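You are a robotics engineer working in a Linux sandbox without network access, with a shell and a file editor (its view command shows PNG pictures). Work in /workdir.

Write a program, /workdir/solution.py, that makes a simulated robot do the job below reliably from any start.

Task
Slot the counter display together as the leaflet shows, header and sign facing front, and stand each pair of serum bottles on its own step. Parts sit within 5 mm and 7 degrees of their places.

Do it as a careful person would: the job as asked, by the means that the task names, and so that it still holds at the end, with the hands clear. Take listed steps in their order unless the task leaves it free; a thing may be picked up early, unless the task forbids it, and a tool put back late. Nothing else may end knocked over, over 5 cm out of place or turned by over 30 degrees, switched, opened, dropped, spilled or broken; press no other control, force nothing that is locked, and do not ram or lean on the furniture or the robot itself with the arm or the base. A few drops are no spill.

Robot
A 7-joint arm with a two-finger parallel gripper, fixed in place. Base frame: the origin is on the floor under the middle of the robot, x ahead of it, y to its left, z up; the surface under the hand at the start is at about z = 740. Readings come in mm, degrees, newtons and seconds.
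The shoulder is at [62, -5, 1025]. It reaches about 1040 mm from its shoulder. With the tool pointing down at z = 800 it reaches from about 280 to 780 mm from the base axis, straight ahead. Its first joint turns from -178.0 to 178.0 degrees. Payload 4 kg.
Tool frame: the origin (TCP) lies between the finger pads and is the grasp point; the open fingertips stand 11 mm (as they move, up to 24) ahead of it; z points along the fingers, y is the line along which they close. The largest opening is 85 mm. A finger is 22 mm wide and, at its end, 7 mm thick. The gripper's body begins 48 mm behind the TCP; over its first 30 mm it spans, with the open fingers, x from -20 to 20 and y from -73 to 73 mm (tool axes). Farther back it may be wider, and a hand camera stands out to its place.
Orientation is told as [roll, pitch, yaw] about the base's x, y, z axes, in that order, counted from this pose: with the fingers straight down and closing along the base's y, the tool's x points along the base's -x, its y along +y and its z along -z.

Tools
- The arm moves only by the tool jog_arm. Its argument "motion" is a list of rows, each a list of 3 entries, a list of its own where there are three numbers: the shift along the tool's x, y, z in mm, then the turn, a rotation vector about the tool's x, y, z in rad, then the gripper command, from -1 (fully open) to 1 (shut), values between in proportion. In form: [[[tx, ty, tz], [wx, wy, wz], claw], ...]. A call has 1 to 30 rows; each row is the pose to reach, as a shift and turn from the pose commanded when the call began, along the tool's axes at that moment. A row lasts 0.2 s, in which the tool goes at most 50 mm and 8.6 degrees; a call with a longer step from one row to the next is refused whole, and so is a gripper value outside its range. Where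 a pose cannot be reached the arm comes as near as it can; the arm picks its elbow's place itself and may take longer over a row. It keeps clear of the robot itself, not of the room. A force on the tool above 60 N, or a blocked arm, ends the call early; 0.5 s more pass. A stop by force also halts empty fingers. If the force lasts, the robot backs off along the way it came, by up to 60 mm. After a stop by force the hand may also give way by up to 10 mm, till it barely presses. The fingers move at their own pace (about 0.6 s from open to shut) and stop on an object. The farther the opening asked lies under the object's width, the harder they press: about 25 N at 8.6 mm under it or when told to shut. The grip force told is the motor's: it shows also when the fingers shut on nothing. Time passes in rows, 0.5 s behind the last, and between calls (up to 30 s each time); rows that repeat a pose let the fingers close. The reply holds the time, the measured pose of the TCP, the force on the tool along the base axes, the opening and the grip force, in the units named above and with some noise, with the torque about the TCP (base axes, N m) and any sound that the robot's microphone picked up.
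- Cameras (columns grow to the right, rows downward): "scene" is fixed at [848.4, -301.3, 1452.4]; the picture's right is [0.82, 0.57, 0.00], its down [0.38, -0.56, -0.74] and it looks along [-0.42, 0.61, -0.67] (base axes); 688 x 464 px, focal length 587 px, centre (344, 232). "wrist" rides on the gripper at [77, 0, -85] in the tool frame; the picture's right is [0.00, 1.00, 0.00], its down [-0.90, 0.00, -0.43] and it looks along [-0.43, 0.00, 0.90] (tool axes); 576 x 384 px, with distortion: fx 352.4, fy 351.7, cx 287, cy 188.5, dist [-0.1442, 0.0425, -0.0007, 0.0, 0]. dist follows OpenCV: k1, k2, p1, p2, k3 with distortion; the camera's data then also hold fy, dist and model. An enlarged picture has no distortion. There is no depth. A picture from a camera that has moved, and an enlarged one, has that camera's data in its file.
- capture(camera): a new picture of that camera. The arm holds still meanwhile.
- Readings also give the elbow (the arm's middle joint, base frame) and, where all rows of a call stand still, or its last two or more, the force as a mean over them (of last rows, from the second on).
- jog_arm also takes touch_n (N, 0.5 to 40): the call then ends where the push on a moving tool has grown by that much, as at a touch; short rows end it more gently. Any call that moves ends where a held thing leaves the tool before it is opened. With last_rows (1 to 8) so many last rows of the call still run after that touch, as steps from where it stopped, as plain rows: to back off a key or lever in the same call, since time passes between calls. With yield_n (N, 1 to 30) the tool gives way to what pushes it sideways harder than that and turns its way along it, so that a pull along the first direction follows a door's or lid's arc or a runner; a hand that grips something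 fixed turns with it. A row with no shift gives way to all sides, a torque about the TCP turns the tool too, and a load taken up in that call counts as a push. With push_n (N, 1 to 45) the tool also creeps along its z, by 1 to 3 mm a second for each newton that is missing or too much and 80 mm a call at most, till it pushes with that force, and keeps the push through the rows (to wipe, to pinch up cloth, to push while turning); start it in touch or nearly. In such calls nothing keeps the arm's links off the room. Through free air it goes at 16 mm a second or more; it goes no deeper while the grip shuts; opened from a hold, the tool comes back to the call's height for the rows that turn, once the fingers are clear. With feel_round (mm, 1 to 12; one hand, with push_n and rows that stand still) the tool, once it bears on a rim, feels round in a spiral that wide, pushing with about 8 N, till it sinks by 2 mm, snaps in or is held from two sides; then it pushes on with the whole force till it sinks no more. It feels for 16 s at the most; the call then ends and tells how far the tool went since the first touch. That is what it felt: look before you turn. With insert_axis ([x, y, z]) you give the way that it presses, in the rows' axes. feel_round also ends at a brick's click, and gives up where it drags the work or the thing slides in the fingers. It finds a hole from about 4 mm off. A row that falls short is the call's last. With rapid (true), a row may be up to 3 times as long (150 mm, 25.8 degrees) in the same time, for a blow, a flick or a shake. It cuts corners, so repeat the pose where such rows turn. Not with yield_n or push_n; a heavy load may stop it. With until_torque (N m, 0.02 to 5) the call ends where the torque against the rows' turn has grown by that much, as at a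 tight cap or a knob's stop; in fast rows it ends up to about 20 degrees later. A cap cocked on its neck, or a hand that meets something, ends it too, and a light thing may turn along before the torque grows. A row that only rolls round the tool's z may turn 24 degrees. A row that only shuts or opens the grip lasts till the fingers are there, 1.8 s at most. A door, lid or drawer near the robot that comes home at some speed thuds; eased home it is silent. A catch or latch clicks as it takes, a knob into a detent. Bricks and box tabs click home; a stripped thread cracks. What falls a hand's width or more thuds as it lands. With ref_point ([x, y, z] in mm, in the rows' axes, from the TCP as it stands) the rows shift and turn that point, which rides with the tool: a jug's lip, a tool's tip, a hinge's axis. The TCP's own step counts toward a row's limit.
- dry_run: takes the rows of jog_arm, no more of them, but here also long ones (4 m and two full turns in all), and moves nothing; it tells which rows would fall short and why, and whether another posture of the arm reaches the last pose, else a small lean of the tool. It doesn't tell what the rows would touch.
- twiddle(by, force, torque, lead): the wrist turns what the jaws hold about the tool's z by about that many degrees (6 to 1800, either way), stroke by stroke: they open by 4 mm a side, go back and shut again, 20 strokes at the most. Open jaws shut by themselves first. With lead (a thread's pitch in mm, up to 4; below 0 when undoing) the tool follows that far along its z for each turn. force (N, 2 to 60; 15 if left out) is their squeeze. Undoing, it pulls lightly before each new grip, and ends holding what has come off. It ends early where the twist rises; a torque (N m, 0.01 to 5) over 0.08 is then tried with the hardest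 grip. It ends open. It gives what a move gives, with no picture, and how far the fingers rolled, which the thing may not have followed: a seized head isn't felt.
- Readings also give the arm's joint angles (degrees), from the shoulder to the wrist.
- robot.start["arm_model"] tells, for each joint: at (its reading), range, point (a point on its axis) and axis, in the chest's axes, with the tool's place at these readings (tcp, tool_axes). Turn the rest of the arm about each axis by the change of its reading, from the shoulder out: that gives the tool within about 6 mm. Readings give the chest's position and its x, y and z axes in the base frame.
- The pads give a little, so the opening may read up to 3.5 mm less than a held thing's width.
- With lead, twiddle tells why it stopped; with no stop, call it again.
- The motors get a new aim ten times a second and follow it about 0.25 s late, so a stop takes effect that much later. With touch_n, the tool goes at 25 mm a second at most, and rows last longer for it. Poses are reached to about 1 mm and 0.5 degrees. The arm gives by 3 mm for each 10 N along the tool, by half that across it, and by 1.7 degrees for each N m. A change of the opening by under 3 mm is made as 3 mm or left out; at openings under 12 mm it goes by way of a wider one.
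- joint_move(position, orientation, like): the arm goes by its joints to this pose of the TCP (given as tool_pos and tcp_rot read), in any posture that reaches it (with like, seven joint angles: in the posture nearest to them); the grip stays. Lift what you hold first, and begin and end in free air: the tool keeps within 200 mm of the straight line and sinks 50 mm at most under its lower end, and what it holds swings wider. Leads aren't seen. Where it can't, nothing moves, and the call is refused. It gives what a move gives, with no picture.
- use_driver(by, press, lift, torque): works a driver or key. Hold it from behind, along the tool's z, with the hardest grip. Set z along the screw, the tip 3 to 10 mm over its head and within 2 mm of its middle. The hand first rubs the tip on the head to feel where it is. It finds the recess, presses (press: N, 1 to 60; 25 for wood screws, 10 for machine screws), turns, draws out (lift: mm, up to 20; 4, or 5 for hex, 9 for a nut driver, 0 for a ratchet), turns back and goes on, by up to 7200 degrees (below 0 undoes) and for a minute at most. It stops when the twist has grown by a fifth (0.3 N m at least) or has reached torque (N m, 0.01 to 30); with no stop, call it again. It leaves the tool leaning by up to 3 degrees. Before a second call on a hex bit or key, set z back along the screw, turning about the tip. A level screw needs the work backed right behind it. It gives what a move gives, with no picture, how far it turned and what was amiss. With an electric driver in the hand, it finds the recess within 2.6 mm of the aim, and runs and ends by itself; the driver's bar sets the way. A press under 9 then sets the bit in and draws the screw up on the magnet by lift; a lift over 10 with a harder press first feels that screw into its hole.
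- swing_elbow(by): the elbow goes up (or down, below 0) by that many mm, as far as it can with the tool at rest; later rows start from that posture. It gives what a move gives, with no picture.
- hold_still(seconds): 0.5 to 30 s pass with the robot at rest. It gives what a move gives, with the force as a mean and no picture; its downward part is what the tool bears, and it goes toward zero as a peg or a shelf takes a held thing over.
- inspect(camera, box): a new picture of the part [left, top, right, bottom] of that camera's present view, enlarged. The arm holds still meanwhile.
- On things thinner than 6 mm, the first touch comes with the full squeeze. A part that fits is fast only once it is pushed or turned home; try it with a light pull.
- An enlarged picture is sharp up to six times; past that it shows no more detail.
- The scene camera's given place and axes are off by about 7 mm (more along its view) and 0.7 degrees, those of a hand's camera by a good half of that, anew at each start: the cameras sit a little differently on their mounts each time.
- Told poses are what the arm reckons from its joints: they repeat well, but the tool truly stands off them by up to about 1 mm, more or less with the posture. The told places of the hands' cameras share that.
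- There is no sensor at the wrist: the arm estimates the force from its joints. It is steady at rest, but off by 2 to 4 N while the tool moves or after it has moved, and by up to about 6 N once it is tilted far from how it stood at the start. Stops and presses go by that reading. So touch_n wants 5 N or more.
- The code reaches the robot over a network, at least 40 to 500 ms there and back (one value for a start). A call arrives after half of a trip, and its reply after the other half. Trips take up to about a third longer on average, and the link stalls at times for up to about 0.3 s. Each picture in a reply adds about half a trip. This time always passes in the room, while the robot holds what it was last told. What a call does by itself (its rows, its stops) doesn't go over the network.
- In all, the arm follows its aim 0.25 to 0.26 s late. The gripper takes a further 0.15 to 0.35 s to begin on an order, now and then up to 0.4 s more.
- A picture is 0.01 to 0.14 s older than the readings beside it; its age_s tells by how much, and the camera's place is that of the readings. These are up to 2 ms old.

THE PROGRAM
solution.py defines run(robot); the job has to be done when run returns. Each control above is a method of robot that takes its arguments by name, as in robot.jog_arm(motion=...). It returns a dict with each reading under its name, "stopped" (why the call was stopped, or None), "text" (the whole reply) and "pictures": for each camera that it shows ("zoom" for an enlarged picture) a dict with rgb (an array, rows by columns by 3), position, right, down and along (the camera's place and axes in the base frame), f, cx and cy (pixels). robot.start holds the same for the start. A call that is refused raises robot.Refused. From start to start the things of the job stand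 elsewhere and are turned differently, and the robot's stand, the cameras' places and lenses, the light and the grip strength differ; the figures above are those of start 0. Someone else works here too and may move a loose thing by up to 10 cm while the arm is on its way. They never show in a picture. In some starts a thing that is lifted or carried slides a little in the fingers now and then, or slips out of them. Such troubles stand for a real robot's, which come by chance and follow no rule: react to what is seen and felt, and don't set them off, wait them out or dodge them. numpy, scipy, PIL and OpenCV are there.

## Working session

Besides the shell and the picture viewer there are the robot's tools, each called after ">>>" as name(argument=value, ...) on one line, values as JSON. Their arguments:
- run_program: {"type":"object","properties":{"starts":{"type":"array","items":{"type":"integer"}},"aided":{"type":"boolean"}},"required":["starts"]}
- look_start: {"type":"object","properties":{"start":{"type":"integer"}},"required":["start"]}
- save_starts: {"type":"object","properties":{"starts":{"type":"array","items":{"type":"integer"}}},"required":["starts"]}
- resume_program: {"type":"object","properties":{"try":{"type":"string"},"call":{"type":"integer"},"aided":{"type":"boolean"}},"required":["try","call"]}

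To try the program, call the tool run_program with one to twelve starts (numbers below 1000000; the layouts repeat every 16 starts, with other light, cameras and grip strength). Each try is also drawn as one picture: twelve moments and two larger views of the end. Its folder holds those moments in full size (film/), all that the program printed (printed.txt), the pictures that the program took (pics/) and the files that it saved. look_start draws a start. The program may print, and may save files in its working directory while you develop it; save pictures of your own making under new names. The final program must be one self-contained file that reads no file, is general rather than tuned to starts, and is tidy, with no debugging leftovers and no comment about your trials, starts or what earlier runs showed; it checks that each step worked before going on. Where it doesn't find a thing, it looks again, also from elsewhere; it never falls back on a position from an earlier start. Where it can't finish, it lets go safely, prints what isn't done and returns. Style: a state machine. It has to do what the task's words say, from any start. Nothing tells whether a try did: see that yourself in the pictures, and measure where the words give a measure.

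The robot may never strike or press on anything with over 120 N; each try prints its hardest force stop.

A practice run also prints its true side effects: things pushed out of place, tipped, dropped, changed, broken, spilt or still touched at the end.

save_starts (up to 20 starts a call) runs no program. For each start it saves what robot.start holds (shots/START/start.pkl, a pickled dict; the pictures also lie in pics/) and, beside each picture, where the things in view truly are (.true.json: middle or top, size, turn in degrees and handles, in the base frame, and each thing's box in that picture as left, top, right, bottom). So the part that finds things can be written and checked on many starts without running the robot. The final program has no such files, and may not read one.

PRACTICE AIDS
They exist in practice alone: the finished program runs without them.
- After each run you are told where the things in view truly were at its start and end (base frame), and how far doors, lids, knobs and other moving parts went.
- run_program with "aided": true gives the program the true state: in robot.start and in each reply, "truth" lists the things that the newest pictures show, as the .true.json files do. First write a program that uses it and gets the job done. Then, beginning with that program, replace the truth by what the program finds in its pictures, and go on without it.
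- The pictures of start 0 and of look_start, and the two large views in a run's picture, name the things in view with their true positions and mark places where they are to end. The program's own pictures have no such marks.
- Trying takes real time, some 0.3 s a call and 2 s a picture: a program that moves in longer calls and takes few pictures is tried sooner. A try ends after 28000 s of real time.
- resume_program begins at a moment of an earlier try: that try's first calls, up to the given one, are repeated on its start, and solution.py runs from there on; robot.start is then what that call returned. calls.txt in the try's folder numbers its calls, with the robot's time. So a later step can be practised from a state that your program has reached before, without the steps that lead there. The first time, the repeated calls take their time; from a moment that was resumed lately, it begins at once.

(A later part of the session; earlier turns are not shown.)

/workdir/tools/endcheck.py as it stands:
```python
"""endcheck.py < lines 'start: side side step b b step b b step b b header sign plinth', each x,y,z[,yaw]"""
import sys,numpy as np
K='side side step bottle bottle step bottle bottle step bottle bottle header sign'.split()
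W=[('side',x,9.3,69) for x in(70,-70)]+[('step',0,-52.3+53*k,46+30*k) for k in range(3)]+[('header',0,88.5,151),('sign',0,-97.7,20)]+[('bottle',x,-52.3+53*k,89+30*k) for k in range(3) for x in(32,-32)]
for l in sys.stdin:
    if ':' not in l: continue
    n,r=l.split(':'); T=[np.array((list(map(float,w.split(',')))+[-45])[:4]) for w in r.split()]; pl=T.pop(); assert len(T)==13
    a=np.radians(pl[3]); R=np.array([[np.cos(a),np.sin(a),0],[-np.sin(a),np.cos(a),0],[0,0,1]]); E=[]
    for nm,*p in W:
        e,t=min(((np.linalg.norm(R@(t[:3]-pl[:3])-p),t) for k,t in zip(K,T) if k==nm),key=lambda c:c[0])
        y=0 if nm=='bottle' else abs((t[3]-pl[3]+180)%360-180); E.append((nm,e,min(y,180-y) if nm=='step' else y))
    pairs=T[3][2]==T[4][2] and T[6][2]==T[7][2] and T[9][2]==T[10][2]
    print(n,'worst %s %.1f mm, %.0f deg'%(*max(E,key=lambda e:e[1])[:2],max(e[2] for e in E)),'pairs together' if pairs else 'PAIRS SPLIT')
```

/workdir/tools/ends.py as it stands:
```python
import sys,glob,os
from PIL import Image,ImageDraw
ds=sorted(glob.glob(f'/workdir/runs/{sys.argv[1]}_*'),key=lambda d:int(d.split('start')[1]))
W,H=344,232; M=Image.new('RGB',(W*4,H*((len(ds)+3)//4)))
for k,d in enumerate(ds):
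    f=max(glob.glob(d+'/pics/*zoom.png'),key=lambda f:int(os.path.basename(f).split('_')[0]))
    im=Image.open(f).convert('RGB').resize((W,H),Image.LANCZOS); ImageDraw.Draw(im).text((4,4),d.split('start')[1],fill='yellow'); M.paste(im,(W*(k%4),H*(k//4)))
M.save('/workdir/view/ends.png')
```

>>> run_program(starts=[4000,4001,4002,4003,4004,4005,4006,4007,4008,4009,4010,4011])

```text
start 4000: the program ran to its end; ended at 630 s after 353 calls; force stops 0; side effects: none; picture: runs/074_start4000/film.png
truly, at the start (base frame, mm): display side middle [313.0, 397.0, 824.0], turned -45.0 degrees; display side middle [270.0, 440.0, 824.0], turned -45.0 degrees; display step middle [712.0, 217.0, 763.0], turned -45.0 degrees; serum bottle middle [429.0, 168.0, 782.0], turned -20.0 degrees; serum bottle middle [313.0, 301.0, 782.0], turned -23.0 degrees; display step middle [655.0, 161.0, 763.0], turned -45.0 degrees; serum bottle middle [511.0, 86.0, 782.0], turned 30.0 degrees; serum bottle middle [400.0, 219.0, 782.0], turned -45.0 degrees; display step middle [599.0, 104.0, 763.0], turned -45.0 degrees; serum bottle middle [346.0, 250.0, 782.0], turned -70.0 degrees; serum bottle middle [470.0, 127.0, 782.0], turned 5.0 degrees; display header middle [362.0, 574.0, 800.0], turned -45.0 degrees; display sign middle [206.0, 511.0, 769.0], turned -45.0 degrees; display work board middle [457.0, 316.0, 750.0], turned -45.0 degrees; display plinth middle [486.0, 345.0, 761.0], turned -45.0 degrees
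truly, at the end (base frame, mm): display side middle [542.0, 304.0, 830.0], turned -45.0 degrees; display side middle [443.0, 403.0, 830.0], turned -45.0 degrees; display step middle [523.0, 385.0, 867.0], turned -45.0 degrees; serum bottle middle [470.0, 289.0, 850.0], turned -20.0 degrees; serum bottle middle [426.0, 333.0, 850.0], turned -33.0 degrees; display step middle [486.0, 348.0, 837.0], turned -45.0 degrees; serum bottle middle [507.0, 326.0, 880.0], turned 42.0 degrees; serum bottle middle [463.0, 370.0, 880.0], turned -30.0 degrees; display step middle [448.0, 311.0, 807.0], turned -45.0 degrees; serum bottle middle [501.0, 409.0, 910.0], turned -70.0 degrees; serum bottle middle [546.0, 364.0, 910.0], turned 29.0 degrees; display header middle [549.0, 409.0, 912.0], turned -45.0 degrees; display sign middle [415.0, 278.0, 781.0], turned -45.0 degrees; display work board middle [458.0, 316.0, 750.0], turned -45.0 degrees; display plinth middle [485.0, 347.0, 761.0], turned -45.0 degrees
The display stands complete.

start 4001: the program ran to its end; ended at 1016 s after 607 calls; force stops 0; side effects: none; picture: runs/074_start4001/film.png
truly, at the start (base frame, mm): display side middle [383.0, 397.0, 824.0], turned -45.0 degrees; display side middle [341.0, 440.0, 824.0], turned -45.0 degrees; display step middle [783.0, 217.0, 763.0], turned -45.0 degrees; serum bottle middle [499.0, 185.0, 782.0], turned -29.0 degrees; serum bottle middle [367.0, 291.0, 782.0], turned 71.0 degrees; display step middle [726.0, 161.0, 763.0], turned -45.0 degrees; serum bottle middle [581.0, 86.0, 782.0], turned 30.0 degrees; serum bottle middle [458.0, 209.0, 782.0], turned -45.0 degrees; display step middle [670.0, 104.0, 763.0], turned -45.0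 degrees; serum bottle middle [417.0, 250.0, 782.0], turned -70.0 degrees; serum bottle middle [540.0, 127.0, 782.0], turned 5.0 degrees; display header middle [433.0, 574.0, 800.0], turned -45.0 degrees; display sign middle [277.0, 511.0, 769.0], turned -45.0 degrees; display work board middle [528.0, 316.0, 750.0], turned -45.0 degrees; display plinth middle [557.0, 345.0, 761.0], turned -45.0 degrees
truly, at the end (base frame, mm): display side middle [618.0, 304.0, 830.0], turned -44.0 degrees; display side middle [517.0, 401.0, 830.0], turned -44.0 degrees; display step middle [599.0, 385.0, 867.0], turned -44.0 degrees; serum bottle middle [549.0, 286.0, 850.0], turned -27.0 degrees; serum bottle middle [502.0, 331.0, 850.0], turned 66.0 degrees; display step middle [561.0, 347.0, 837.0], turned -44.0 degrees; serum bottle middle [585.0, 325.0, 880.0], turned 48.0 degrees; serum bottle middle [538.0, 370.0, 880.0], turned -26.0 degrees; display step middle [525.0, 308.0, 807.0], turned -44.0 degrees; serum bottle middle [577.0, 407.0, 910.0], turned -69.0 degrees; serum bottle middle [623.0, 363.0, 910.0], turned 40.0 degrees; display header middle [622.0, 410.0, 912.0], turned -44.0 degrees; display sign middle [493.0, 276.0, 781.0], turned -44.0 degrees; display work board middle [528.0, 316.0, 750.0], turned -45.0 degrees; display plinth middle [560.0, 346.0, 761.0], turned -44.0 degrees
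The display stands complete.

start 4002: the program ran to its end; ended at 585 s after 378 calls; force stops 0; side effects: none; picture: runs/074_start4002/film.png
truly, at the start (base frame, mm): display side middle [313.0, 397.0, 824.0], turned -45.0 degrees; display side middle [270.0, 440.0, 824.0], turned -45.0 degrees; display step middle [712.0, 217.0, 763.0], turned -45.0 degrees; serum bottle middle [429.0, 168.0, 782.0], turned -20.0 degrees; serum bottle middle [293.0, 315.0, 782.0], turned 21.0 degrees; display step middle [655.0, 161.0, 763.0], turned -45.0 degrees; serum bottle middle [511.0, 86.0, 782.0], turned 30.0 degrees; serum bottle middle [387.0, 209.0, 782.0], turned -45.0 degrees; display step middle [599.0, 104.0, 763.0], turned -45.0 degrees; serum bottle middle [346.0, 250.0, 782.0], turned -70.0 degrees; serum bottle middle [485.0, 136.0, 782.0], turned -149.0 degrees; display header middle [362.0, 574.0, 800.0], turned -45.0 degrees; display sign middle [206.0, 511.0, 769.0], turned -45.0 degrees; display work board middle [458.0, 316.0, 750.0], turned -45.0 degrees; display plinth middle [486.0, 345.0, 761.0], turned -45.0 degrees
truly, at the end (base frame, mm): display side middle [544.0, 304.0, 830.0], turned -45.0 degrees; display side middle [446.0, 404.0, 830.0], turned -45.0 degrees; display step middle [527.0, 386.0, 867.0], turned -45.0 degrees; serum bottle middle [475.0, 288.0, 850.0], turned -10.0 degrees; serum bottle middle [429.0, 335.0, 850.0], turned 14.0 degrees; display step middle [489.0, 349.0, 837.0], turned -45.0 degrees; serum bottle middle [512.0, 326.0, 880.0], turned 54.0 degrees; serum bottle middle [466.0, 372.0, 880.0], turned -34.0 degrees; display step middle [451.0, 312.0, 807.0], turned -45.0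 degrees; serum bottle middle [504.0, 410.0, 910.0], turned -73.0 degrees; serum bottle middle [549.0, 363.0, 910.0], turned -121.0 degrees; display header middle [552.0, 410.0, 912.0], turned -45.0 degrees; display sign middle [419.0, 277.0, 781.0], turned -45.0 degrees; display work board middle [459.0, 317.0, 750.0], turned -45.0 degrees; display plinth middle [488.0, 347.0, 761.0], turned -45.0 degrees
The display stands complete.

start 4003: the program ran to its end; ended at 560 s after 397 calls; force stops 0; side effects: none; picture: runs/074_start4003/film.png
truly, at the start (base frame, mm): display side middle [277.0, 574.0, 824.0], turned -45.0 degrees; display side middle [235.0, 617.0, 824.0], turned -45.0 degrees; display step middle [677.0, 394.0, 763.0], turned -45.0 degrees; serum bottle middle [393.0, 345.0, 782.0], turned -20.0 degrees; serum bottle middle [252.0, 500.0, 782.0], turned -98.0 degrees; display step middle [620.0, 337.0, 763.0], turned -45.0 degrees; serum bottle middle [475.0, 263.0, 782.0], turned 30.0 degrees; serum bottle middle [358.0, 399.0, 782.0], turned 75.0 degrees; display step middle [564.0, 281.0, 763.0], turned -45.0 degrees; serum bottle middle [311.0, 427.0, 782.0], turned -70.0 degrees; serum bottle middle [434.0, 304.0, 782.0], turned 5.0 degrees; display header middle [327.0, 751.0, 800.0], turned -45.0 degrees; display sign middle [171.0, 687.0, 769.0], turned -45.0 degrees
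truly, at the end (base frame, mm): display side middle [508.0, 480.0, 830.0], turned -45.0 degrees; display side middle [408.0, 578.0, 830.0], turned -44.0 degrees; display step middle [489.0, 561.0, 867.0], turned 136.0 degrees; serum bottle middle [392.0, 509.0, 850.0], turned -8.0 degrees; serum bottle middle [437.0, 461.0, 850.0], turned -123.0 degrees; display step middle [452.0, 524.0, 837.0], turned 135.0 degrees; serum bottle middle [429.0, 546.0, 880.0], turned 50.0 degrees; serum bottle middle [474.0, 501.0, 880.0], turned 74.0 degrees; display step middle [415.0, 485.0, 807.0], turned 135.0 degrees; serum bottle middle [513.0, 537.0, 910.0], turned -78.0 degrees; serum bottle middle [467.0, 583.0, 910.0], turned 17.0 degrees; display header middle [514.0, 586.0, 912.0], turned -45.0 degrees; display sign middle [382.0, 452.0, 781.0], turned -44.0 degrees; display work board middle [422.0, 493.0, 750.0], turned -45.0 degrees; display plinth middle [451.0, 522.0, 761.0], turned -45.0 degrees
The display stands complete.

start 4004: the program ran to its end; ended at 534 s after 353 calls; force stops 0; side effects: none; picture: runs/074_start4004/film.png
truly, at the start (base frame, mm): display side middle [383.0, 468.0, 824.0], turned -45.0 degrees; display side middle [341.0, 511.0, 824.0], turned -45.0 degrees; display step middle [783.0, 288.0, 763.0], turned -45.0 degrees; serum bottle middle [503.0, 256.0, 782.0], turned -175.0 degrees; serum bottle middle [376.0, 362.0, 782.0], turned -95.0 degrees; display step middle [726.0, 231.0, 763.0], turned -45.0 degrees; serum bottle middle [581.0, 157.0, 782.0], turned 30.0 degrees; serum bottle middle [458.0, 280.0, 782.0], turned -45.0 degrees; display step middle [670.0, 175.0, 763.0], turned -45.0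 degrees; serum bottle middle [417.0, 321.0, 782.0], turned -70.0 degrees; serum bottle middle [540.0, 198.0, 782.0], turned 5.0 degrees; display header middle [433.0, 645.0, 800.0], turned -45.0 degrees; display sign middle [277.0, 581.0, 769.0], turned -45.0 degrees; display work board middle [528.0, 387.0, 750.0], turned -45.0 degrees; display plinth middle [557.0, 416.0, 761.0], turned -45.0 degrees
truly, at the end (base frame, mm): display side middle [615.0, 372.0, 830.0], turned -45.0 degrees; display side middle [514.0, 471.0, 830.0], turned -45.0 degrees; display step middle [596.0, 454.0, 867.0], turned -45.0 degrees; serum bottle middle [543.0, 356.0, 850.0], turned 178.0 degrees; serum bottle middle [498.0, 402.0, 850.0], turned -105.0 degrees; display step middle [559.0, 416.0, 837.0], turned -45.0 degrees; serum bottle middle [582.0, 394.0, 880.0], turned 54.0 degrees; serum bottle middle [536.0, 438.0, 880.0], turned -29.0 degrees; display step middle [521.0, 378.0, 807.0], turned -45.0 degrees; serum bottle middle [572.0, 476.0, 910.0], turned -60.0 degrees; serum bottle middle [618.0, 431.0, 910.0], turned 6.0 degrees; display header middle [621.0, 479.0, 912.0], turned -45.0 degrees; display sign middle [489.0, 344.0, 781.0], turned -45.0 degrees; display work board middle [528.0, 386.0, 750.0], turned -45.0 degrees; display plinth middle [558.0, 415.0, 761.0], turned -44.0 degrees
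The display stands complete.

start 4005: the program ran to its end; ended at 1009 s after 524 calls; force stops 0; side effects: none; picture: runs/074_start4005/film.png
truly, at the start (base frame, mm): display side middle [313.0, 468.0, 824.0], turned -45.0 degrees; display side middle [270.0, 511.0, 824.0], turned -45.0 degrees; display step middle [712.0, 288.0, 763.0], turned -45.0 degrees; serum bottle middle [429.0, 239.0, 782.0], turned -20.0 degrees; serum bottle middle [305.0, 362.0, 782.0], turned -95.0 degrees; display step middle [655.0, 231.0, 763.0], turned -45.0 degrees; serum bottle middle [491.0, 149.0, 782.0], turned 39.0 degrees; serum bottle middle [387.0, 280.0, 782.0], turned -45.0 degrees; display step middle [590.0, 201.0, 763.0], turned 137.0 degrees; serum bottle middle [346.0, 321.0, 782.0], turned -70.0 degrees; serum bottle middle [470.0, 198.0, 782.0], turned 5.0 degrees; display header middle [362.0, 645.0, 800.0], turned -45.0 degrees; display sign middle [206.0, 581.0, 769.0], turned -45.0 degrees; display work board middle [458.0, 387.0, 750.0], turned -45.0 degrees; display plinth middle [486.0, 416.0, 761.0], turned -45.0 degrees
truly, at the end (base frame, mm): display side middle [545.0, 378.0, 830.0], turned -45.0 degrees; display side middle [446.0, 476.0, 830.0], turned -45.0 degrees; display step middle [527.0, 459.0, 867.0], turned -45.0 degrees; serum bottle middle [475.0, 362.0, 850.0], turned -5.0 degrees; serum bottle middle [430.0, 406.0, 850.0], turned -113.0 degrees; display step middle [452.0, 384.0, 807.0], turned -45.0 degrees; serum bottle middle [512.0, 400.0, 880.0], turned 70.0 degrees; serum bottle middle [467.0, 444.0, 880.0], turned -37.0 degrees; display step middle [490.0, 422.0, 837.0], turned 135.0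 degrees; serum bottle middle [506.0, 482.0, 910.0], turned -76.0 degrees; serum bottle middle [550.0, 437.0, 910.0], turned 27.0 degrees; display header middle [553.0, 483.0, 912.0], turned -45.0 degrees; display sign middle [419.0, 350.0, 781.0], turned -45.0 degrees; display work board middle [458.0, 387.0, 750.0], turned -45.0 degrees; display plinth middle [489.0, 419.0, 761.0], turned -45.0 degrees
The display stands complete.

start 4006: the program ran to its end; ended at 635 s after 351 calls; force stops 0; side effects: none; picture: runs/074_start4006/film.png
truly, at the start (base frame, mm): display side middle [313.0, 468.0, 824.0], turned -45.0 degrees; display side middle [270.0, 511.0, 824.0], turned -45.0 degrees; display step middle [712.0, 288.0, 763.0], turned -45.0 degrees; serum bottle middle [429.0, 239.0, 782.0], turned -20.0 degrees; serum bottle middle [305.0, 362.0, 782.0], turned -95.0 degrees; display step middle [655.0, 231.0, 763.0], turned -45.0 degrees; serum bottle middle [499.0, 141.0, 782.0], turned 105.0 degrees; serum bottle middle [387.0, 280.0, 782.0], turned -45.0 degrees; display step middle [599.0, 175.0, 763.0], turned -45.0 degrees; serum bottle middle [346.0, 321.0, 782.0], turned -70.0 degrees; serum bottle middle [470.0, 198.0, 782.0], turned 5.0 degrees; display header middle [362.0, 645.0, 800.0], turned -45.0 degrees; display sign middle [206.0, 581.0, 769.0], turned -45.0 degrees
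truly, at the end (base frame, mm): display side middle [546.0, 374.0, 830.0], turned -45.0 degrees; display side middle [447.0, 472.0, 830.0], turned -45.0 degrees; display step middle [528.0, 455.0, 867.0], turned -45.0 degrees; serum bottle middle [477.0, 358.0, 850.0], turned -1.0 degrees; serum bottle middle [431.0, 402.0, 850.0], turned -99.0 degrees; display step middle [491.0, 417.0, 837.0], turned -45.0 degrees; serum bottle middle [514.0, 394.0, 880.0], turned 135.0 degrees; serum bottle middle [468.0, 440.0, 880.0], turned -31.0 degrees; display step middle [454.0, 380.0, 807.0], turned -45.0 degrees; serum bottle middle [506.0, 478.0, 910.0], turned -80.0 degrees; serum bottle middle [550.0, 433.0, 910.0], turned 24.0 degrees; display header middle [552.0, 480.0, 912.0], turned -45.0 degrees; display sign middle [421.0, 347.0, 781.0], turned -45.0 degrees; display work board middle [458.0, 387.0, 750.0], turned -45.0 degrees; display plinth middle [490.0, 417.0, 761.0], turned -45.0 degrees
The display stands complete.

start 4007: the program ran to its end; ended at 576 s after 356 calls; force stops 0; side effects: none; picture: runs/074_start4007/film.png
truly, at the start (base frame, mm): display side middle [313.0, 468.0, 824.0], turned -45.0 degrees; display side middle [270.0, 511.0, 824.0], turned -45.0 degrees; display step middle [739.0, 286.0, 763.0], turned -32.0 degrees; serum bottle middle [429.0, 239.0, 782.0], turned -20.0 degrees; serum bottle middle [284.0, 385.0, 782.0], turned 146.0 degrees; display step middle [655.0, 231.0, 763.0], turned -45.0 degrees; serum bottle middle [511.0, 157.0, 782.0], turned 30.0 degrees; serum bottle middle [387.0, 280.0, 782.0], turned -45.0 degrees; display step middle [599.0, 175.0, 763.0], turned -45.0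 degrees; serum bottle middle [346.0, 321.0, 782.0], turned -70.0 degrees; serum bottle middle [470.0, 198.0, 782.0], turned 5.0 degrees; display header middle [362.0, 645.0, 800.0], turned -45.0 degrees; display sign middle [206.0, 581.0, 769.0], turned -45.0 degrees; display work board middle [457.0, 387.0, 750.0], turned -45.0 degrees; display plinth middle [486.0, 416.0, 761.0], turned -45.0 degrees
truly, at the end (base frame, mm): display side middle [544.0, 373.0, 830.0], turned -45.0 degrees; display side middle [444.0, 472.0, 830.0], turned -45.0 degrees; display step middle [525.0, 455.0, 867.0], turned -45.0 degrees; serum bottle middle [429.0, 402.0, 850.0], turned -14.0 degrees; serum bottle middle [474.0, 357.0, 850.0], turned 142.0 degrees; display step middle [488.0, 417.0, 837.0], turned -45.0 degrees; serum bottle middle [510.0, 395.0, 880.0], turned 61.0 degrees; serum bottle middle [466.0, 440.0, 880.0], turned -43.0 degrees; display step middle [451.0, 379.0, 807.0], turned -45.0 degrees; serum bottle middle [503.0, 478.0, 910.0], turned -77.0 degrees; serum bottle middle [548.0, 432.0, 910.0], turned 26.0 degrees; display header middle [550.0, 480.0, 912.0], turned -45.0 degrees; display sign middle [418.0, 346.0, 781.0], turned -45.0 degrees; display work board middle [457.0, 387.0, 750.0], turned -45.0 degrees; display plinth middle [487.0, 416.0, 761.0], turned -45.0 degrees
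The display stands complete.

start 4008: the program ran to its end; ended at 516 s after 351 calls; force stops 0; side effects: none; picture: runs/074_start4008/film.png
truly, at the start (base frame, mm): display side middle [383.0, 468.0, 824.0], turned -45.0 degrees; display side middle [341.0, 511.0, 824.0], turned -45.0 degrees; display step middle [783.0, 288.0, 763.0], turned -45.0 degrees; serum bottle middle [499.0, 239.0, 782.0], turned -20.0 degrees; serum bottle middle [376.0, 362.0, 782.0], turned -95.0 degrees; display step middle [726.0, 231.0, 763.0], turned -45.0 degrees; serum bottle middle [581.0, 157.0, 782.0], turned 30.0 degrees; serum bottle middle [458.0, 280.0, 782.0], turned -45.0 degrees; display step middle [670.0, 175.0, 763.0], turned -45.0 degrees; serum bottle middle [417.0, 321.0, 782.0], turned -70.0 degrees; serum bottle middle [540.0, 198.0, 782.0], turned 5.0 degrees; display header middle [433.0, 645.0, 800.0], turned -45.0 degrees; display sign middle [277.0, 581.0, 769.0], turned -45.0 degrees; display work board middle [528.0, 387.0, 750.0], turned -45.0 degrees
truly, at the end (base frame, mm): display side middle [612.0, 374.0, 830.0], turned -45.0 degrees; display side middle [513.0, 474.0, 830.0], turned -45.0 degrees; display step middle [594.0, 456.0, 867.0], turned -45.0 degrees; serum bottle middle [541.0, 359.0, 850.0], turned -19.0 degrees; serum bottle middle [497.0, 404.0, 850.0], turned -101.0 degrees; display step middle [556.0, 419.0, 837.0], turned -45.0 degrees; serum bottle middle [578.0, 395.0, 880.0], turned 59.0 degrees; serum bottle middle [534.0, 442.0, 880.0], turned -35.0 degrees; display step middle [519.0, 381.0, 807.0], turned -45.0 degrees; serum bottle middle [572.0, 479.0, 910.0], turned -73.0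 degrees; serum bottle middle [617.0, 433.0, 910.0], turned 33.0 degrees; display header middle [619.0, 480.0, 912.0], turned -45.0 degrees; display sign middle [485.0, 348.0, 781.0], turned -45.0 degrees; display work board middle [527.0, 386.0, 750.0], turned -45.0 degrees; display plinth middle [555.0, 417.0, 761.0], turned -45.0 degrees
The display stands complete.

start 4009: the program ran to its end; ended at 520 s after 355 calls; force stops 0; side effects: none; picture: runs/074_start4009/film.png
truly, at the start (base frame, mm): display side middle [348.0, 503.0, 824.0], turned -45.0 degrees; display side middle [305.0, 546.0, 824.0], turned -45.0 degrees; display step middle [747.0, 323.0, 763.0], turned -45.0 degrees; serum bottle middle [464.0, 274.0, 782.0], turned -20.0 degrees; serum bottle middle [341.0, 397.0, 782.0], turned -95.0 degrees; display step middle [691.0, 267.0, 763.0], turned -45.0 degrees; serum bottle middle [546.0, 192.0, 782.0], turned 30.0 degrees; serum bottle middle [423.0, 315.0, 782.0], turned -45.0 degrees; display step middle [634.0, 210.0, 763.0], turned -45.0 degrees; serum bottle middle [397.0, 351.0, 782.0], turned -71.0 degrees; serum bottle middle [505.0, 233.0, 782.0], turned 5.0 degrees; display header middle [397.0, 680.0, 800.0], turned -45.0 degrees; display sign middle [242.0, 617.0, 769.0], turned -45.0 degrees; display work board middle [493.0, 422.0, 750.0], turned -45.0 degrees; display plinth middle [522.0, 451.0, 761.0], turned -45.0 degrees; display leaflet middle [731.0, 576.0, 873.0], turned -44.0 degrees
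truly, at the end (base frame, mm): display side middle [579.0, 409.0, 830.0], turned -45.0 degrees; display side middle [480.0, 508.0, 830.0], turned -45.0 degrees; display step middle [561.0, 490.0, 867.0], turned -45.0 degrees; serum bottle middle [510.0, 393.0, 850.0], turned -2.0 degrees; serum bottle middle [463.0, 438.0, 850.0], turned -109.0 degrees; display step middle [524.0, 452.0, 837.0], turned -45.0 degrees; serum bottle middle [548.0, 430.0, 880.0], turned 59.0 degrees; serum bottle middle [503.0, 475.0, 880.0], turned -40.0 degrees; display step middle [487.0, 415.0, 807.0], turned -45.0 degrees; serum bottle middle [539.0, 514.0, 910.0], turned -121.0 degrees; serum bottle middle [584.0, 467.0, 910.0], turned 23.0 degrees; display header middle [587.0, 515.0, 912.0], turned -45.0 degrees; display sign middle [452.0, 383.0, 781.0], turned -45.0 degrees; display work board middle [493.0, 422.0, 750.0], turned -45.0 degrees; display plinth middle [522.0, 451.0, 761.0], turned -45.0 degrees; display leaflet middle [731.0, 576.0, 873.0], turned -44.0 degrees
The display stands complete.

start 4010: the program ran to its end; ended at 803 s after 482 calls; force stops 0; side effects: none; picture: runs/074_start4010/film.png
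truly, at the start (base frame, mm): display side middle [454.0, 468.0, 824.0], turned -45.0 degrees; display side middle [412.0, 511.0, 824.0], turned -45.0 degrees; display step middle [853.0, 288.0, 763.0], turned -45.0 degrees; serum bottle middle [570.0, 239.0, 782.0], turned -20.0 degrees; serum bottle middle [436.0, 355.0, 782.0], turned 142.0 degrees; display step middle [797.0, 231.0, 763.0], turned -45.0 degrees; serum bottle middle [652.0, 157.0, 782.0], turned 30.0 degrees; serum bottle middle [529.0, 280.0, 782.0], turned -45.0 degrees; display step middle [740.0, 175.0, 763.0], turned -45.0 degrees; serum bottle middle [488.0, 321.0, 782.0], turned -70.0 degrees; serum bottle middle [611.0, 198.0, 782.0], turned 5.0 degrees; display header middle [503.0, 645.0, 800.0], turned -45.0 degrees; display sign middle [348.0, 581.0, 769.0], turned -45.0 degrees; display work board middle [599.0, 387.0, 750.0], turned -45.0 degrees; display plinth middle [628.0, 416.0, 761.0], turned -45.0 degrees
truly, at the end (base frame, mm): display side middle [685.0, 373.0, 830.0], turned -45.0 degrees; display side middle [586.0, 472.0, 830.0], turned -45.0 degrees; display step middle [667.0, 453.0, 867.0], turned -45.0 degrees; serum bottle middle [615.0, 357.0, 850.0], turned -19.0 degrees; serum bottle middle [569.0, 403.0, 850.0], turned 139.0 degrees; display step middle [630.0, 417.0, 837.0], turned -45.0 degrees; serum bottle middle [653.0, 393.0, 880.0], turned 38.0 degrees; serum bottle middle [607.0, 439.0, 880.0], turned -21.0 degrees; display step middle [592.0, 379.0, 807.0], turned -45.0 degrees; serum bottle middle [645.0, 477.0, 910.0], turned -76.0 degrees; serum bottle middle [690.0, 431.0, 910.0], turned -8.0 degrees; display header middle [692.0, 479.0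, 912.0], turned -45.0 degrees; display sign middle [560.0, 346.0, 781.0], turned -45.0 degrees; display work board middle [599.0, 384.0, 750.0], turned -45.0 degrees; display plinth middle [629.0, 415.0, 761.0], turned -45.0 degrees
The display stands complete.

start 4011: the program ran to its end; ended at 610 s after 415 calls; force stops 0; side effects: none; picture: runs/074_start4011/film.png
truly, at the start (base frame, mm): display side middle [313.0, 468.0, 824.0], turned -45.0 degrees; display side middle [270.0, 511.0, 824.0], turned -45.0 degrees; display step middle [712.0, 288.0, 763.0], turned -45.0 degrees; serum bottle middle [429.0, 239.0, 782.0], turned -20.0 degrees; serum bottle middle [280.0, 369.0, 782.0], turned 105.0 degrees; display step middle [655.0, 231.0, 763.0], turned -45.0 degrees; serum bottle middle [511.0, 157.0, 782.0], turned 30.0 degrees; serum bottle middle [385.0, 287.0, 782.0], turned 91.0 degrees; display step middle [599.0, 175.0, 763.0], turned -45.0 degrees; serum bottle middle [346.0, 321.0, 782.0], turned -70.0 degrees; serum bottle middle [470.0, 198.0, 782.0], turned 5.0 degrees; display header middle [362.0, 645.0, 800.0], turned -45.0 degrees; display sign middle [206.0, 581.0, 769.0], turned -45.0 degrees; display work board middle [458.0, 387.0, 750.0], turned -45.0 degrees; display plinth middle [486.0, 416.0, 761.0], turned -45.0 degrees
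truly, at the end (base frame, mm): display side middle [545.0, 374.0, 830.0], turned -45.0 degrees; display side middle [446.0, 473.0, 830.0], turned -45.0 degrees; display step middle [527.0, 454.0, 867.0], turned -45.0 degrees; serum bottle middle [474.0, 357.0, 850.0], turned -8.0 degrees; serum bottle middle [429.0, 403.0, 850.0], turned 92.0 degrees; display step middle [489.0, 418.0, 837.0], turned -45.0 degrees; serum bottle middle [512.0, 396.0, 880.0], turned -65.0 degrees; serum bottle middle [466.0, 441.0, 880.0], turned 94.0 degrees; display step middle [451.0, 380.0, 807.0], turned -45.0 degrees; serum bottle middle [506.0, 478.0, 910.0], turned -107.0 degrees; serum bottle middle [551.0, 432.0, 910.0], turned 27.0 degrees; display header middle [552.0, 479.0, 912.0], turned -45.0 degrees; display sign middle [419.0, 347.0, 781.0], turned -45.0 degrees; display work board middle [458.0, 387.0, 750.0], turned -45.0 degrees; display plinth middle [488.0, 417.0, 761.0], turned -45.0 degrees
The display stands complete.
```

```bash
cd /workdir && cmp solution.py tools/final_074.py.txt && echo "solution.py is the tested build" && grep -n "log(" solution.py | cut -c1-140; python tools/endcheck.py <<'EOF'
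4000: 542,304,830 443,403,830 523,385,867 470,289,850 426,333,850 486,348,837 507,326,880 463,370,880 448,311,807 501,409,910 546,364,910 549,409,912 415,278,781 485,347,761
4001: 618,304,830,-44 517,401,830,-44 599,385,867,-44 549,286,850 502,331,850 561,347,837,-44 585,325,880 538,370,880 525,308,807,-44 577,407,910 623,363,910 622,410,912,-44 493,276,781,-44 560,346,761,-44
4002: 544,304,830 446,404,830 527,386,867 475,288,850 429,335,850 489,349,837 512,326,880 466,372,880 451,312,807 504,410,910 549,363,910 552,410,912 419,277,781 488,347,761
4003: 508,480,830 408,578,830,-44 489,561,867,136 392,509,850 437,461,850 452,524,837,135 429,546,880 474,501,880 415,485,807,135 513,537,910 467,583,910 514,586,912 382,452,781,-44 451,522,761
4004: 615,372,830 514,471,830 596,454,867 543,356,850 498,402,850 559,416,837 582,394,880 536,438,880 521,378,807 572,476,910 618,431,910 621,479,912 489,344,781 558,415,761,-44
4005: 545,378,830 446,476,830 527,459,867 475,362,850 430,406,850 452,384,807 512,400,880 467,444,880 490,422,837,135 506,482,910 550,437,910 553,483,912 419,350,781 489,419,761
4006: 546,374,830 447,472,830 528,455,867 477,358,850 431,402,850 491,417,837 514,394,880 468,440,880 454,380,807 506,478,910 550,433,910 552,480,912 421,347,781 490,417,761
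4007: 544,373,830 444,472,830 525,455,867 429,402,850 474,357,850 488,417,837 510,395,880 466,440,880 451,379,807 503,478,910 548,432,910 550,480,912 418,346,781 487,416,761
4008: 612,374,830 513,474,830 594,456,867 541,359,850 497,404,850 556,419,837 578,395,880 534,442,880 519,381,807 572,479,910 617,433,910 619,480,912 485,348,781 555,417,761
4009: 579,409,830 480,508,830 561,490,867 510,393,850 463,438,850 524,452,837 548,430,880 503,475,880 487,415,807 539,514,910 584,467,910 587,515,912 452,383,781 522,451,761
4010: 685,373,830 586,472,830 667,453,867 615,357,850 569,403,850 630,417,837 653,393,880 607,439,880 592,379,807 645,477,910 690,431,910 692,479,912 560,346,781 629,415,761
4011: 545,374,830 446,473,830 527,454,867 474,357,850 429,403,850 489,418,837 512,396,880 466,441,880 451,380,807 506,478,910 551,432,910 552,479,912 419,347,781 488,417,761
EOF
python tools/ends.py 074; ls runs/074_start4001; head -3 runs/074_start4001/calls.txt | cut -c1-250
```

```text
solution.py is the tested build
427:# Per colour: middle and spread of log(R/G) and of log(B/G), and the least log brightness.
440:    logs = np.log(rgb + np.float32(8))
4000 worst bottle 1.7 mm, 0 deg pairs together
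4001 worst bottle 2.7 mm, 0 deg pairs together
4002 worst bottle 2.5 mm, 0 deg pairs together
4003 worst step 1.6 mm, 1 deg pairs together
4004 worst bottle 2.5 mm, 1 deg pairs together
4005 worst bottle 3.1 mm, 0 deg pairs together
4006 worst bottle 1.5 mm, 0 deg pairs together
4007 worst bottle 1.6 mm, 0 deg pairs together
4008 worst bottle 2.2 mm, 0 deg pairs together
4009 worst bottle 3.3 mm, 0 deg pairs together
4010 worst bottle 2.4 mm, 0 deg pairs together
4011 worst bottle 2.7 mm, 0 deg pairs together
calls.txt
film
film.png
pics
printed.txt
solution.py
1 1.4 s jog_arm
2 2.6 s jog_arm
3 9.5 s joint_move
```

View /workdir/view/ends.png

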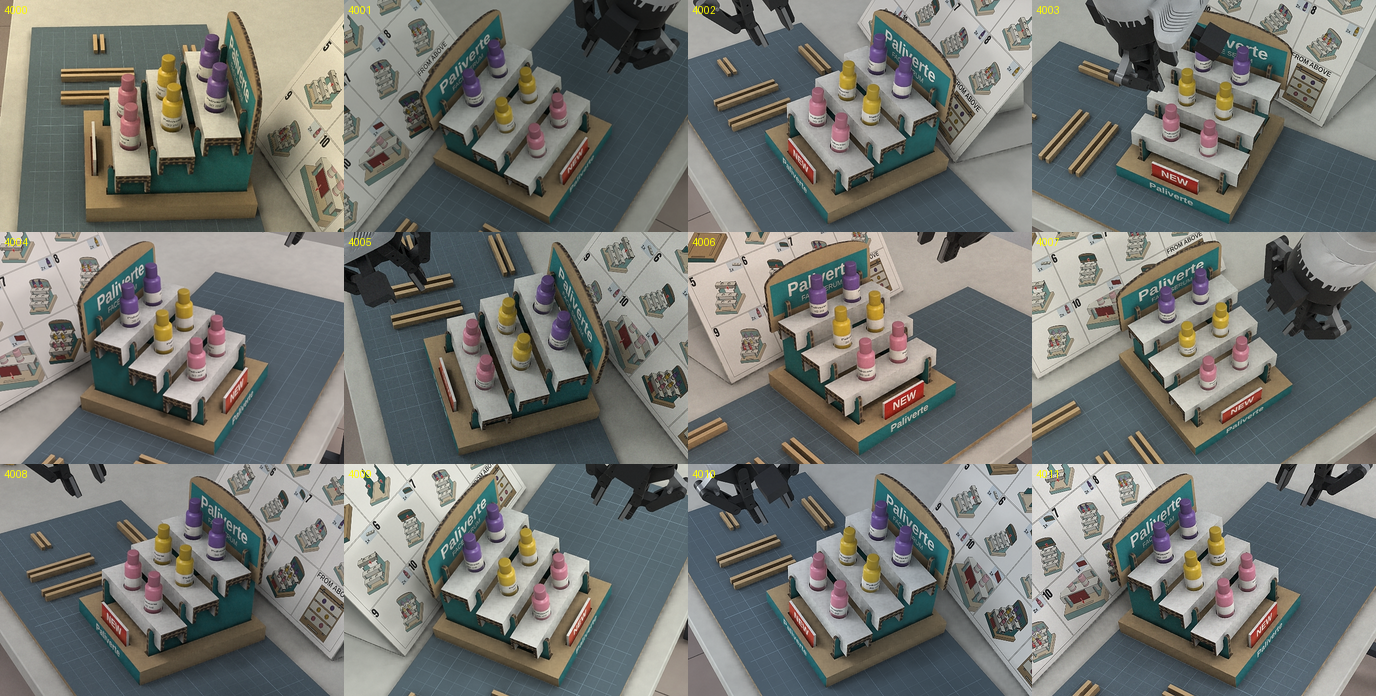

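```bash
cd /workdir && for s in 4000 4001 4002 4003 4004 4005 4006 4007 4008 4009 4010 4011; do d=runs/074_start$s; echo "$s: $(cat $d/printed.txt | tr '\n' ' ') | $(cut -d' ' -f4- $d/calls.txt | sort | uniq -c | sort -rn | awk '{$1=$1};1' | cut -c1-90 | tr '\n' ';')"; done | cut -c1-330; ls runs/074_start4001/film runs/074_start4001/pics | head -24
```

```text
4000: The display stands complete.  | 247 jog_arm;63 capture;42 inspect;1 joint_move;
4001: The display stands complete.  | 424 jog_arm;106 capture;74 inspect;2 swing_elbow;1 joint_move;
4002: The display stands complete.  | 266 jog_arm;66 capture;45 inspect;1 joint_move;
4003: The display stands complete.  | 280 jog_arm;69 capture;47 inspect;1 joint_move;
4004: The display stands complete.  | 247 jog_arm;63 capture;42 inspect;1 joint_move;
4005: The display stands complete.  | 350 jog_arm;104 capture;69 inspect;1 joint_move;
4006: The display stands complete.  | 245 jog_arm;63 capture;42 inspect;1 joint_move;
4007: The display stands complete.  | 248 jog_arm;64 capture;43 inspect;1 joint_move;
4008: The display stands complete.  | 245 jog_arm;63 capture;42 inspect;1 joint_move;
4009: The display stands complete.  | 249 jog_arm;63 capture;42 inspect;1 joint_move;
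4010: The display stands complete.  | 338 jog_arm;85 capture;57 inspect;2 joint_move;
4011: The display stands complete.  | 290 jog_arm;73 capture;49 inspect;2 joint_move;1 swing_elbow;
runs/074_start4001/film:
00_0s.png
01_29s.png
02_83s.png
03_108s.png
04_164s.png
05_205s.png
06_296s.png
07_412s.png
08_520s.png
09_657s.png
10_898s.png
11_1016s.png

runs/074_start4001/pics:
000_scene.json
000_scene.png
000_wrist.json
000_wrist.png
005_wrist.json
005_wrist.png
007_wrist.json
007_wrist.png
010_wrist.json
```

View /workdir/runs/074_start4001/film.png

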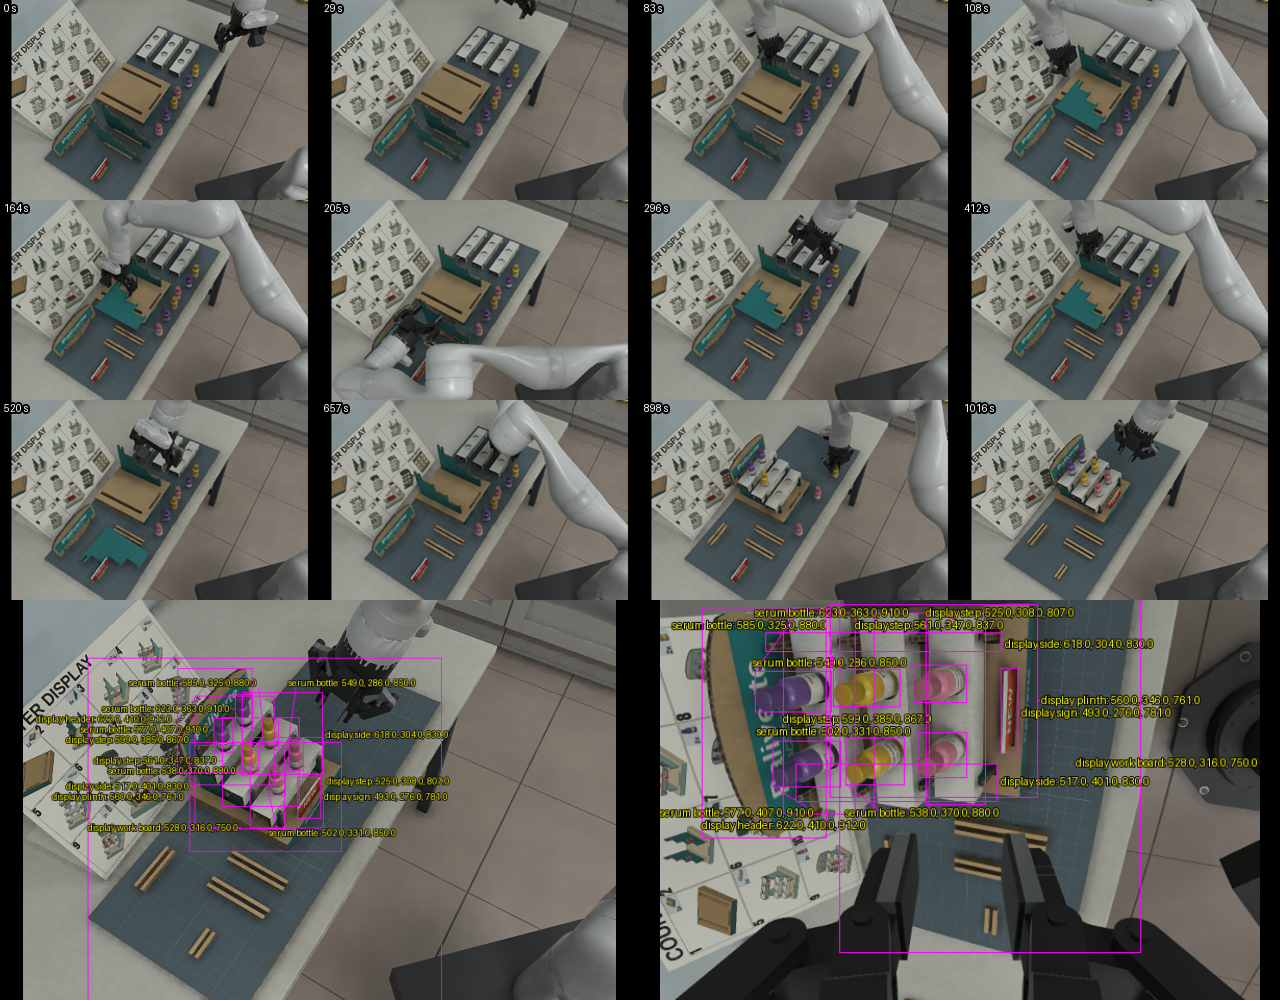

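>>> run_program(starts=[4012,4013,4014,4015])

```text
start 4012: the program ran to its end; ended at 560 s after 353 calls; force stops 0; side effects: none; picture: runs/075_start4012/film.png
truly, at the start (base frame, mm): display side middle [419.0, 433.0, 824.0], turned -45.0 degrees; display side middle [376.0, 475.0, 824.0], turned -45.0 degrees; display step middle [818.0, 252.0, 763.0], turned -45.0 degrees; serum bottle middle [549.0, 211.0, 782.0], turned 156.0 degrees; serum bottle middle [419.0, 337.0, 782.0], turned -121.0 degrees; display step middle [762.0, 196.0, 763.0], turned -45.0 degrees; serum bottle middle [640.0, 124.0, 782.0], turned -106.0 degrees; serum bottle middle [494.0, 245.0, 782.0], turned -45.0 degrees; display step middle [705.0, 139.0, 763.0], turned -45.0 degrees; serum bottle middle [453.0, 286.0, 782.0], turned -70.0 degrees; serum bottle middle [576.0, 163.0, 782.0], turned 5.0 degrees; display header middle [468.0, 610.0, 800.0], turned -45.0 degrees; display sign middle [313.0, 546.0, 769.0], turned -45.0 degrees
truly, at the end (base frame, mm): display side middle [650.0, 338.0, 830.0], turned -45.0 degrees; display side middle [551.0, 437.0, 830.0], turned -45.0 degrees; display step middle [631.0, 419.0, 867.0], turned -45.0 degrees; serum bottle middle [580.0, 322.0, 850.0], turned 165.0 degrees; serum bottle middle [534.0, 367.0, 850.0], turned -125.0 degrees; display step middle [595.0, 381.0, 837.0], turned -45.0 degrees; serum bottle middle [618.0, 359.0, 880.0], turned -83.0 degrees; serum bottle middle [572.0, 405.0, 880.0], turned -30.0 degrees; display step middle [557.0, 344.0, 807.0], turned -45.0 degrees; serum bottle middle [609.0, 442.0, 910.0], turned -69.0 degrees; serum bottle middle [653.0, 396.0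, 910.0], turned 21.0 degrees; display header middle [657.0, 444.0, 912.0], turned -45.0 degrees; display sign middle [524.0, 311.0, 781.0], turned -45.0 degrees; display work board middle [564.0, 352.0, 750.0], turned -45.0 degrees; display plinth middle [594.0, 381.0, 761.0], turned -45.0 degrees
The display stands complete.

start 4013: the program ran to its end; ended at 505 s after 357 calls; force stops 0; side effects: none; picture: runs/075_start4013/film.png
truly, at the start (base frame, mm): display side middle [206.0, 503.0, 824.0], turned -45.0 degrees; display side middle [164.0, 546.0, 824.0], turned -45.0 degrees; display step middle [606.0, 323.0, 763.0], turned -45.0 degrees; serum bottle middle [341.0, 281.0, 782.0], turned 108.0 degrees; serum bottle middle [199.0, 397.0, 782.0], turned -95.0 degrees; display step middle [549.0, 267.0, 763.0], turned -45.0 degrees; serum bottle middle [404.0, 192.0, 782.0], turned 30.0 degrees; serum bottle middle [282.0, 330.0, 782.0], turned -7.0 degrees; display step middle [493.0, 210.0, 763.0], turned -45.0 degrees; serum bottle middle [248.0, 375.0, 782.0], turned 91.0 degrees; serum bottle middle [363.0, 233.0, 782.0], turned 5.0 degrees; display header middle [256.0, 680.0, 800.0], turned -45.0 degrees; display sign middle [100.0, 617.0, 769.0], turned -45.0 degrees; display plinth middle [380.0, 451.0, 761.0], turned -45.0 degrees; display work board middle [351.0, 422.0, 750.0], turned -45.0 degrees; display leaflet middle [616.0, 611.0, 873.0], turned -53.0 degrees
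truly, at the end (base frame, mm): display side middle [439.0, 407.0, 830.0], turned -44.0 degrees; display side middle [339.0, 505.0, 830.0], turned -44.0 degrees; display step middle [420.0, 488.0, 867.0], turned 136.0 degrees; serum bottle middle [323.0, 434.0, 850.0], turned 131.0 degrees; serum bottle middle [368.0, 390.0, 850.0], turned -117.0 degrees; display step middle [384.0, 450.0, 837.0], turned 136.0 degrees; serum bottle middle [361.0, 473.0, 880.0], turned 68.0 degrees; serum bottle middle [406.0, 427.0, 880.0], turned -16.0 degrees; display step middle [346.0, 413.0, 807.0], turned 136.0 degrees; serum bottle middle [443.0, 465.0, 910.0], turned 71.0 degrees; serum bottle middle [398.0, 510.0, 910.0], turned 14.0 degrees; display header middle [445.0, 513.0, 912.0], turned -44.0 degrees; display sign middle [314.0, 379.0, 781.0], turned -45.0 degrees; display work board middle [351.0, 422.0, 750.0], turned -45.0 degrees; display plinth middle [382.0, 449.0, 761.0], turned -44.0 degrees
The display stands complete.

start 4014: the program ran to its end; ended at 493 s after 355 calls; force stops 0; side effects: none; picture: runs/075_start4014/film.png
truly, at the start (base frame, mm): display side middle [277.0, 574.0, 824.0], turned -45.0 degrees; display side middle [235.0, 617.0, 824.0], turned -45.0 degrees; display step middle [677.0, 394.0, 763.0], turned -45.0 degrees; serum bottle middle [393.0, 345.0, 782.0], turned -20.0 degrees; serum bottle middle [257.0, 493.0, 782.0], turned 98.0 degrees; display step middle [620.0, 337.0, 763.0], turned -45.0 degrees; serum bottle middle [475.0, 263.0, 782.0], turned 30.0 degrees; serum bottle middle [352.0, 386.0, 782.0], turned -45.0 degrees; display step middle [564.0, 281.0, 763.0], turned -45.0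 degrees; serum bottle middle [311.0, 427.0, 782.0], turned -70.0 degrees; serum bottle middle [438.0, 291.0, 782.0], turned 114.0 degrees; display header middle [327.0, 751.0, 800.0], turned -45.0 degrees; display sign middle [171.0, 687.0, 769.0], turned -45.0 degrees
truly, at the end (base frame, mm): display side middle [507.0, 479.0, 830.0], turned -45.0 degrees; display side middle [408.0, 579.0, 830.0], turned -45.0 degrees; display step middle [489.0, 560.0, 867.0], turned 135.0 degrees; serum bottle middle [391.0, 508.0, 850.0], turned -3.0 degrees; serum bottle middle [437.0, 463.0, 850.0], turned 74.0 degrees; display step middle [452.0, 523.0, 837.0], turned 135.0 degrees; serum bottle middle [475.0, 500.0, 880.0], turned 49.0 degrees; serum bottle middle [429.0, 546.0, 880.0], turned -42.0 degrees; display step middle [414.0, 486.0, 807.0], turned 135.0 degrees; serum bottle middle [510.0, 537.0, 910.0], turned -86.0 degrees; serum bottle middle [467.0, 583.0, 910.0], turned 176.0 degrees; display header middle [514.0, 585.0, 912.0], turned -45.0 degrees; display sign middle [381.0, 453.0, 781.0], turned -45.0 degrees; display work board middle [422.0, 493.0, 750.0], turned -45.0 degrees; display plinth middle [451.0, 522.0, 761.0], turned -45.0 degrees
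The display stands complete.

start 4015: the program ran to its end; ended at 636 s after 426 calls; force stops 0; side effects: none; picture: runs/075_start4015/film.png
truly, at the start (base frame, mm): display side middle [383.0, 397.0, 824.0], turned -45.0 degrees; display side middle [341.0, 440.0, 824.0], turned -45.0 degrees; display step middle [783.0, 217.0, 763.0], turned -45.0 degrees; serum bottle middle [502.0, 184.0, 782.0], turned -126.0 degrees; serum bottle middle [376.0, 291.0, 782.0], turned -95.0 degrees; display step middle [726.0, 161.0, 763.0], turned -45.0 degrees; serum bottle middle [598.0, 97.0, 782.0], turned -76.0 degrees; serum bottle middle [458.0, 209.0, 782.0], turned -45.0 degrees; display step middle [670.0, 104.0, 763.0], turned -45.0 degrees; serum bottle middle [417.0, 250.0, 782.0], turned -70.0 degrees; serum bottle middle [540.0, 127.0, 782.0], turned 5.0 degrees; display header middle [433.0, 574.0, 800.0], turned -45.0 degrees; display sign middle [277.0, 511.0, 769.0], turned -45.0 degrees
truly, at the end (base frame, mm): display side middle [613.0, 303.0, 830.0], turned -45.0 degrees; display side middle [514.0, 402.0, 830.0], turned -45.0 degrees; display step middle [595.0, 385.0, 867.0], turned -45.0 degrees; serum bottle middle [543.0, 286.0, 850.0], turned -111.0 degrees; serum bottle middle [498.0, 333.0, 850.0], turned -115.0 degrees; display step middle [558.0, 347.0, 837.0], turned -45.0 degrees; serum bottle middle [579.0, 325.0, 880.0], turned -53.0 degrees; serum bottle middle [535.0, 369.0, 880.0], turned -16.0 degrees; display step middle [521.0, 309.0, 807.0], turned -45.0 degrees; serum bottle middle [573.0, 407.0, 910.0], turned -62.0 degrees; serum bottle middle [617.0, 363.0, 910.0], turned 29.0 degrees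; display header middle [620.0, 408.0, 912.0], turned -45.0 degrees; display sign middle [488.0, 277.0, 781.0], turned -45.0 degrees; display work board middle [528.0, 316.0, 750.0], turned -45.0 degrees; display plinth middle [557.0, 346.0, 761.0], turned -45.0 degrees
The display stands complete.
```

```bash
cd /workdir && python tools/endcheck.py <<'EOF'
4012: 650,338,830 551,437,830 631,419,867 580,322,850 534,367,850 595,381,837 618,359,880 572,405,880 557,344,807 609,442,910 653,396,910 657,444,912 524,311,781 594,381,761
4013: 439,407,830,-44 339,505,830,-44 420,488,867,136 323,434,850 368,390,850 384,450,837,136 361,473,880 406,427,880 346,413,807,136 443,465,910 398,510,910 445,513,912,-44 314,379,781 382,449,761,-44
4014: 507,479,830 408,579,830 489,560,867,135 391,508,850 437,463,850 452,523,837,135 475,500,880 429,546,880 414,486,807,135 510,537,910 467,583,910 514,585,912 381,453,781 451,522,761
4015: 613,303,830 514,402,830 595,385,867 543,286,850 498,333,850 558,347,837 579,325,880 535,369,880 521,309,807 573,407,910 617,363,910 620,408,912 488,277,781 557,346,761
EOF
python tools/ends.py 075; python - <<'EOF'
from PIL import Image,ImageDraw
import glob
def strip(names,out):
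    M=Image.new('RGB',(1280,600*len(names)))
    for k,n in enumerate(names):
        M.paste(Image.open(glob.glob(f'runs/07[45]_start{n}/film.png')[0]).crop((0,0,1280,600)),(0,600*k))
        ImageDraw.Draw(M).text((120,600*k+4),str(n),fill='yellow')
    M.save(out)
strip([4005,4010],'view/long_a.png'); strip([4015,4011],'view/long_b.png'); strip([4003,4002],'view/long_c.png')
EOF
```

```text
4012 worst bottle 1.6 mm, 0 deg pairs together
4013 worst bottle 2.0 mm, 1 deg pairs together
4014 worst bottle 1.6 mm, 0 deg pairs together
4015 worst bottle 1.8 mm, 0 deg pairs together
```

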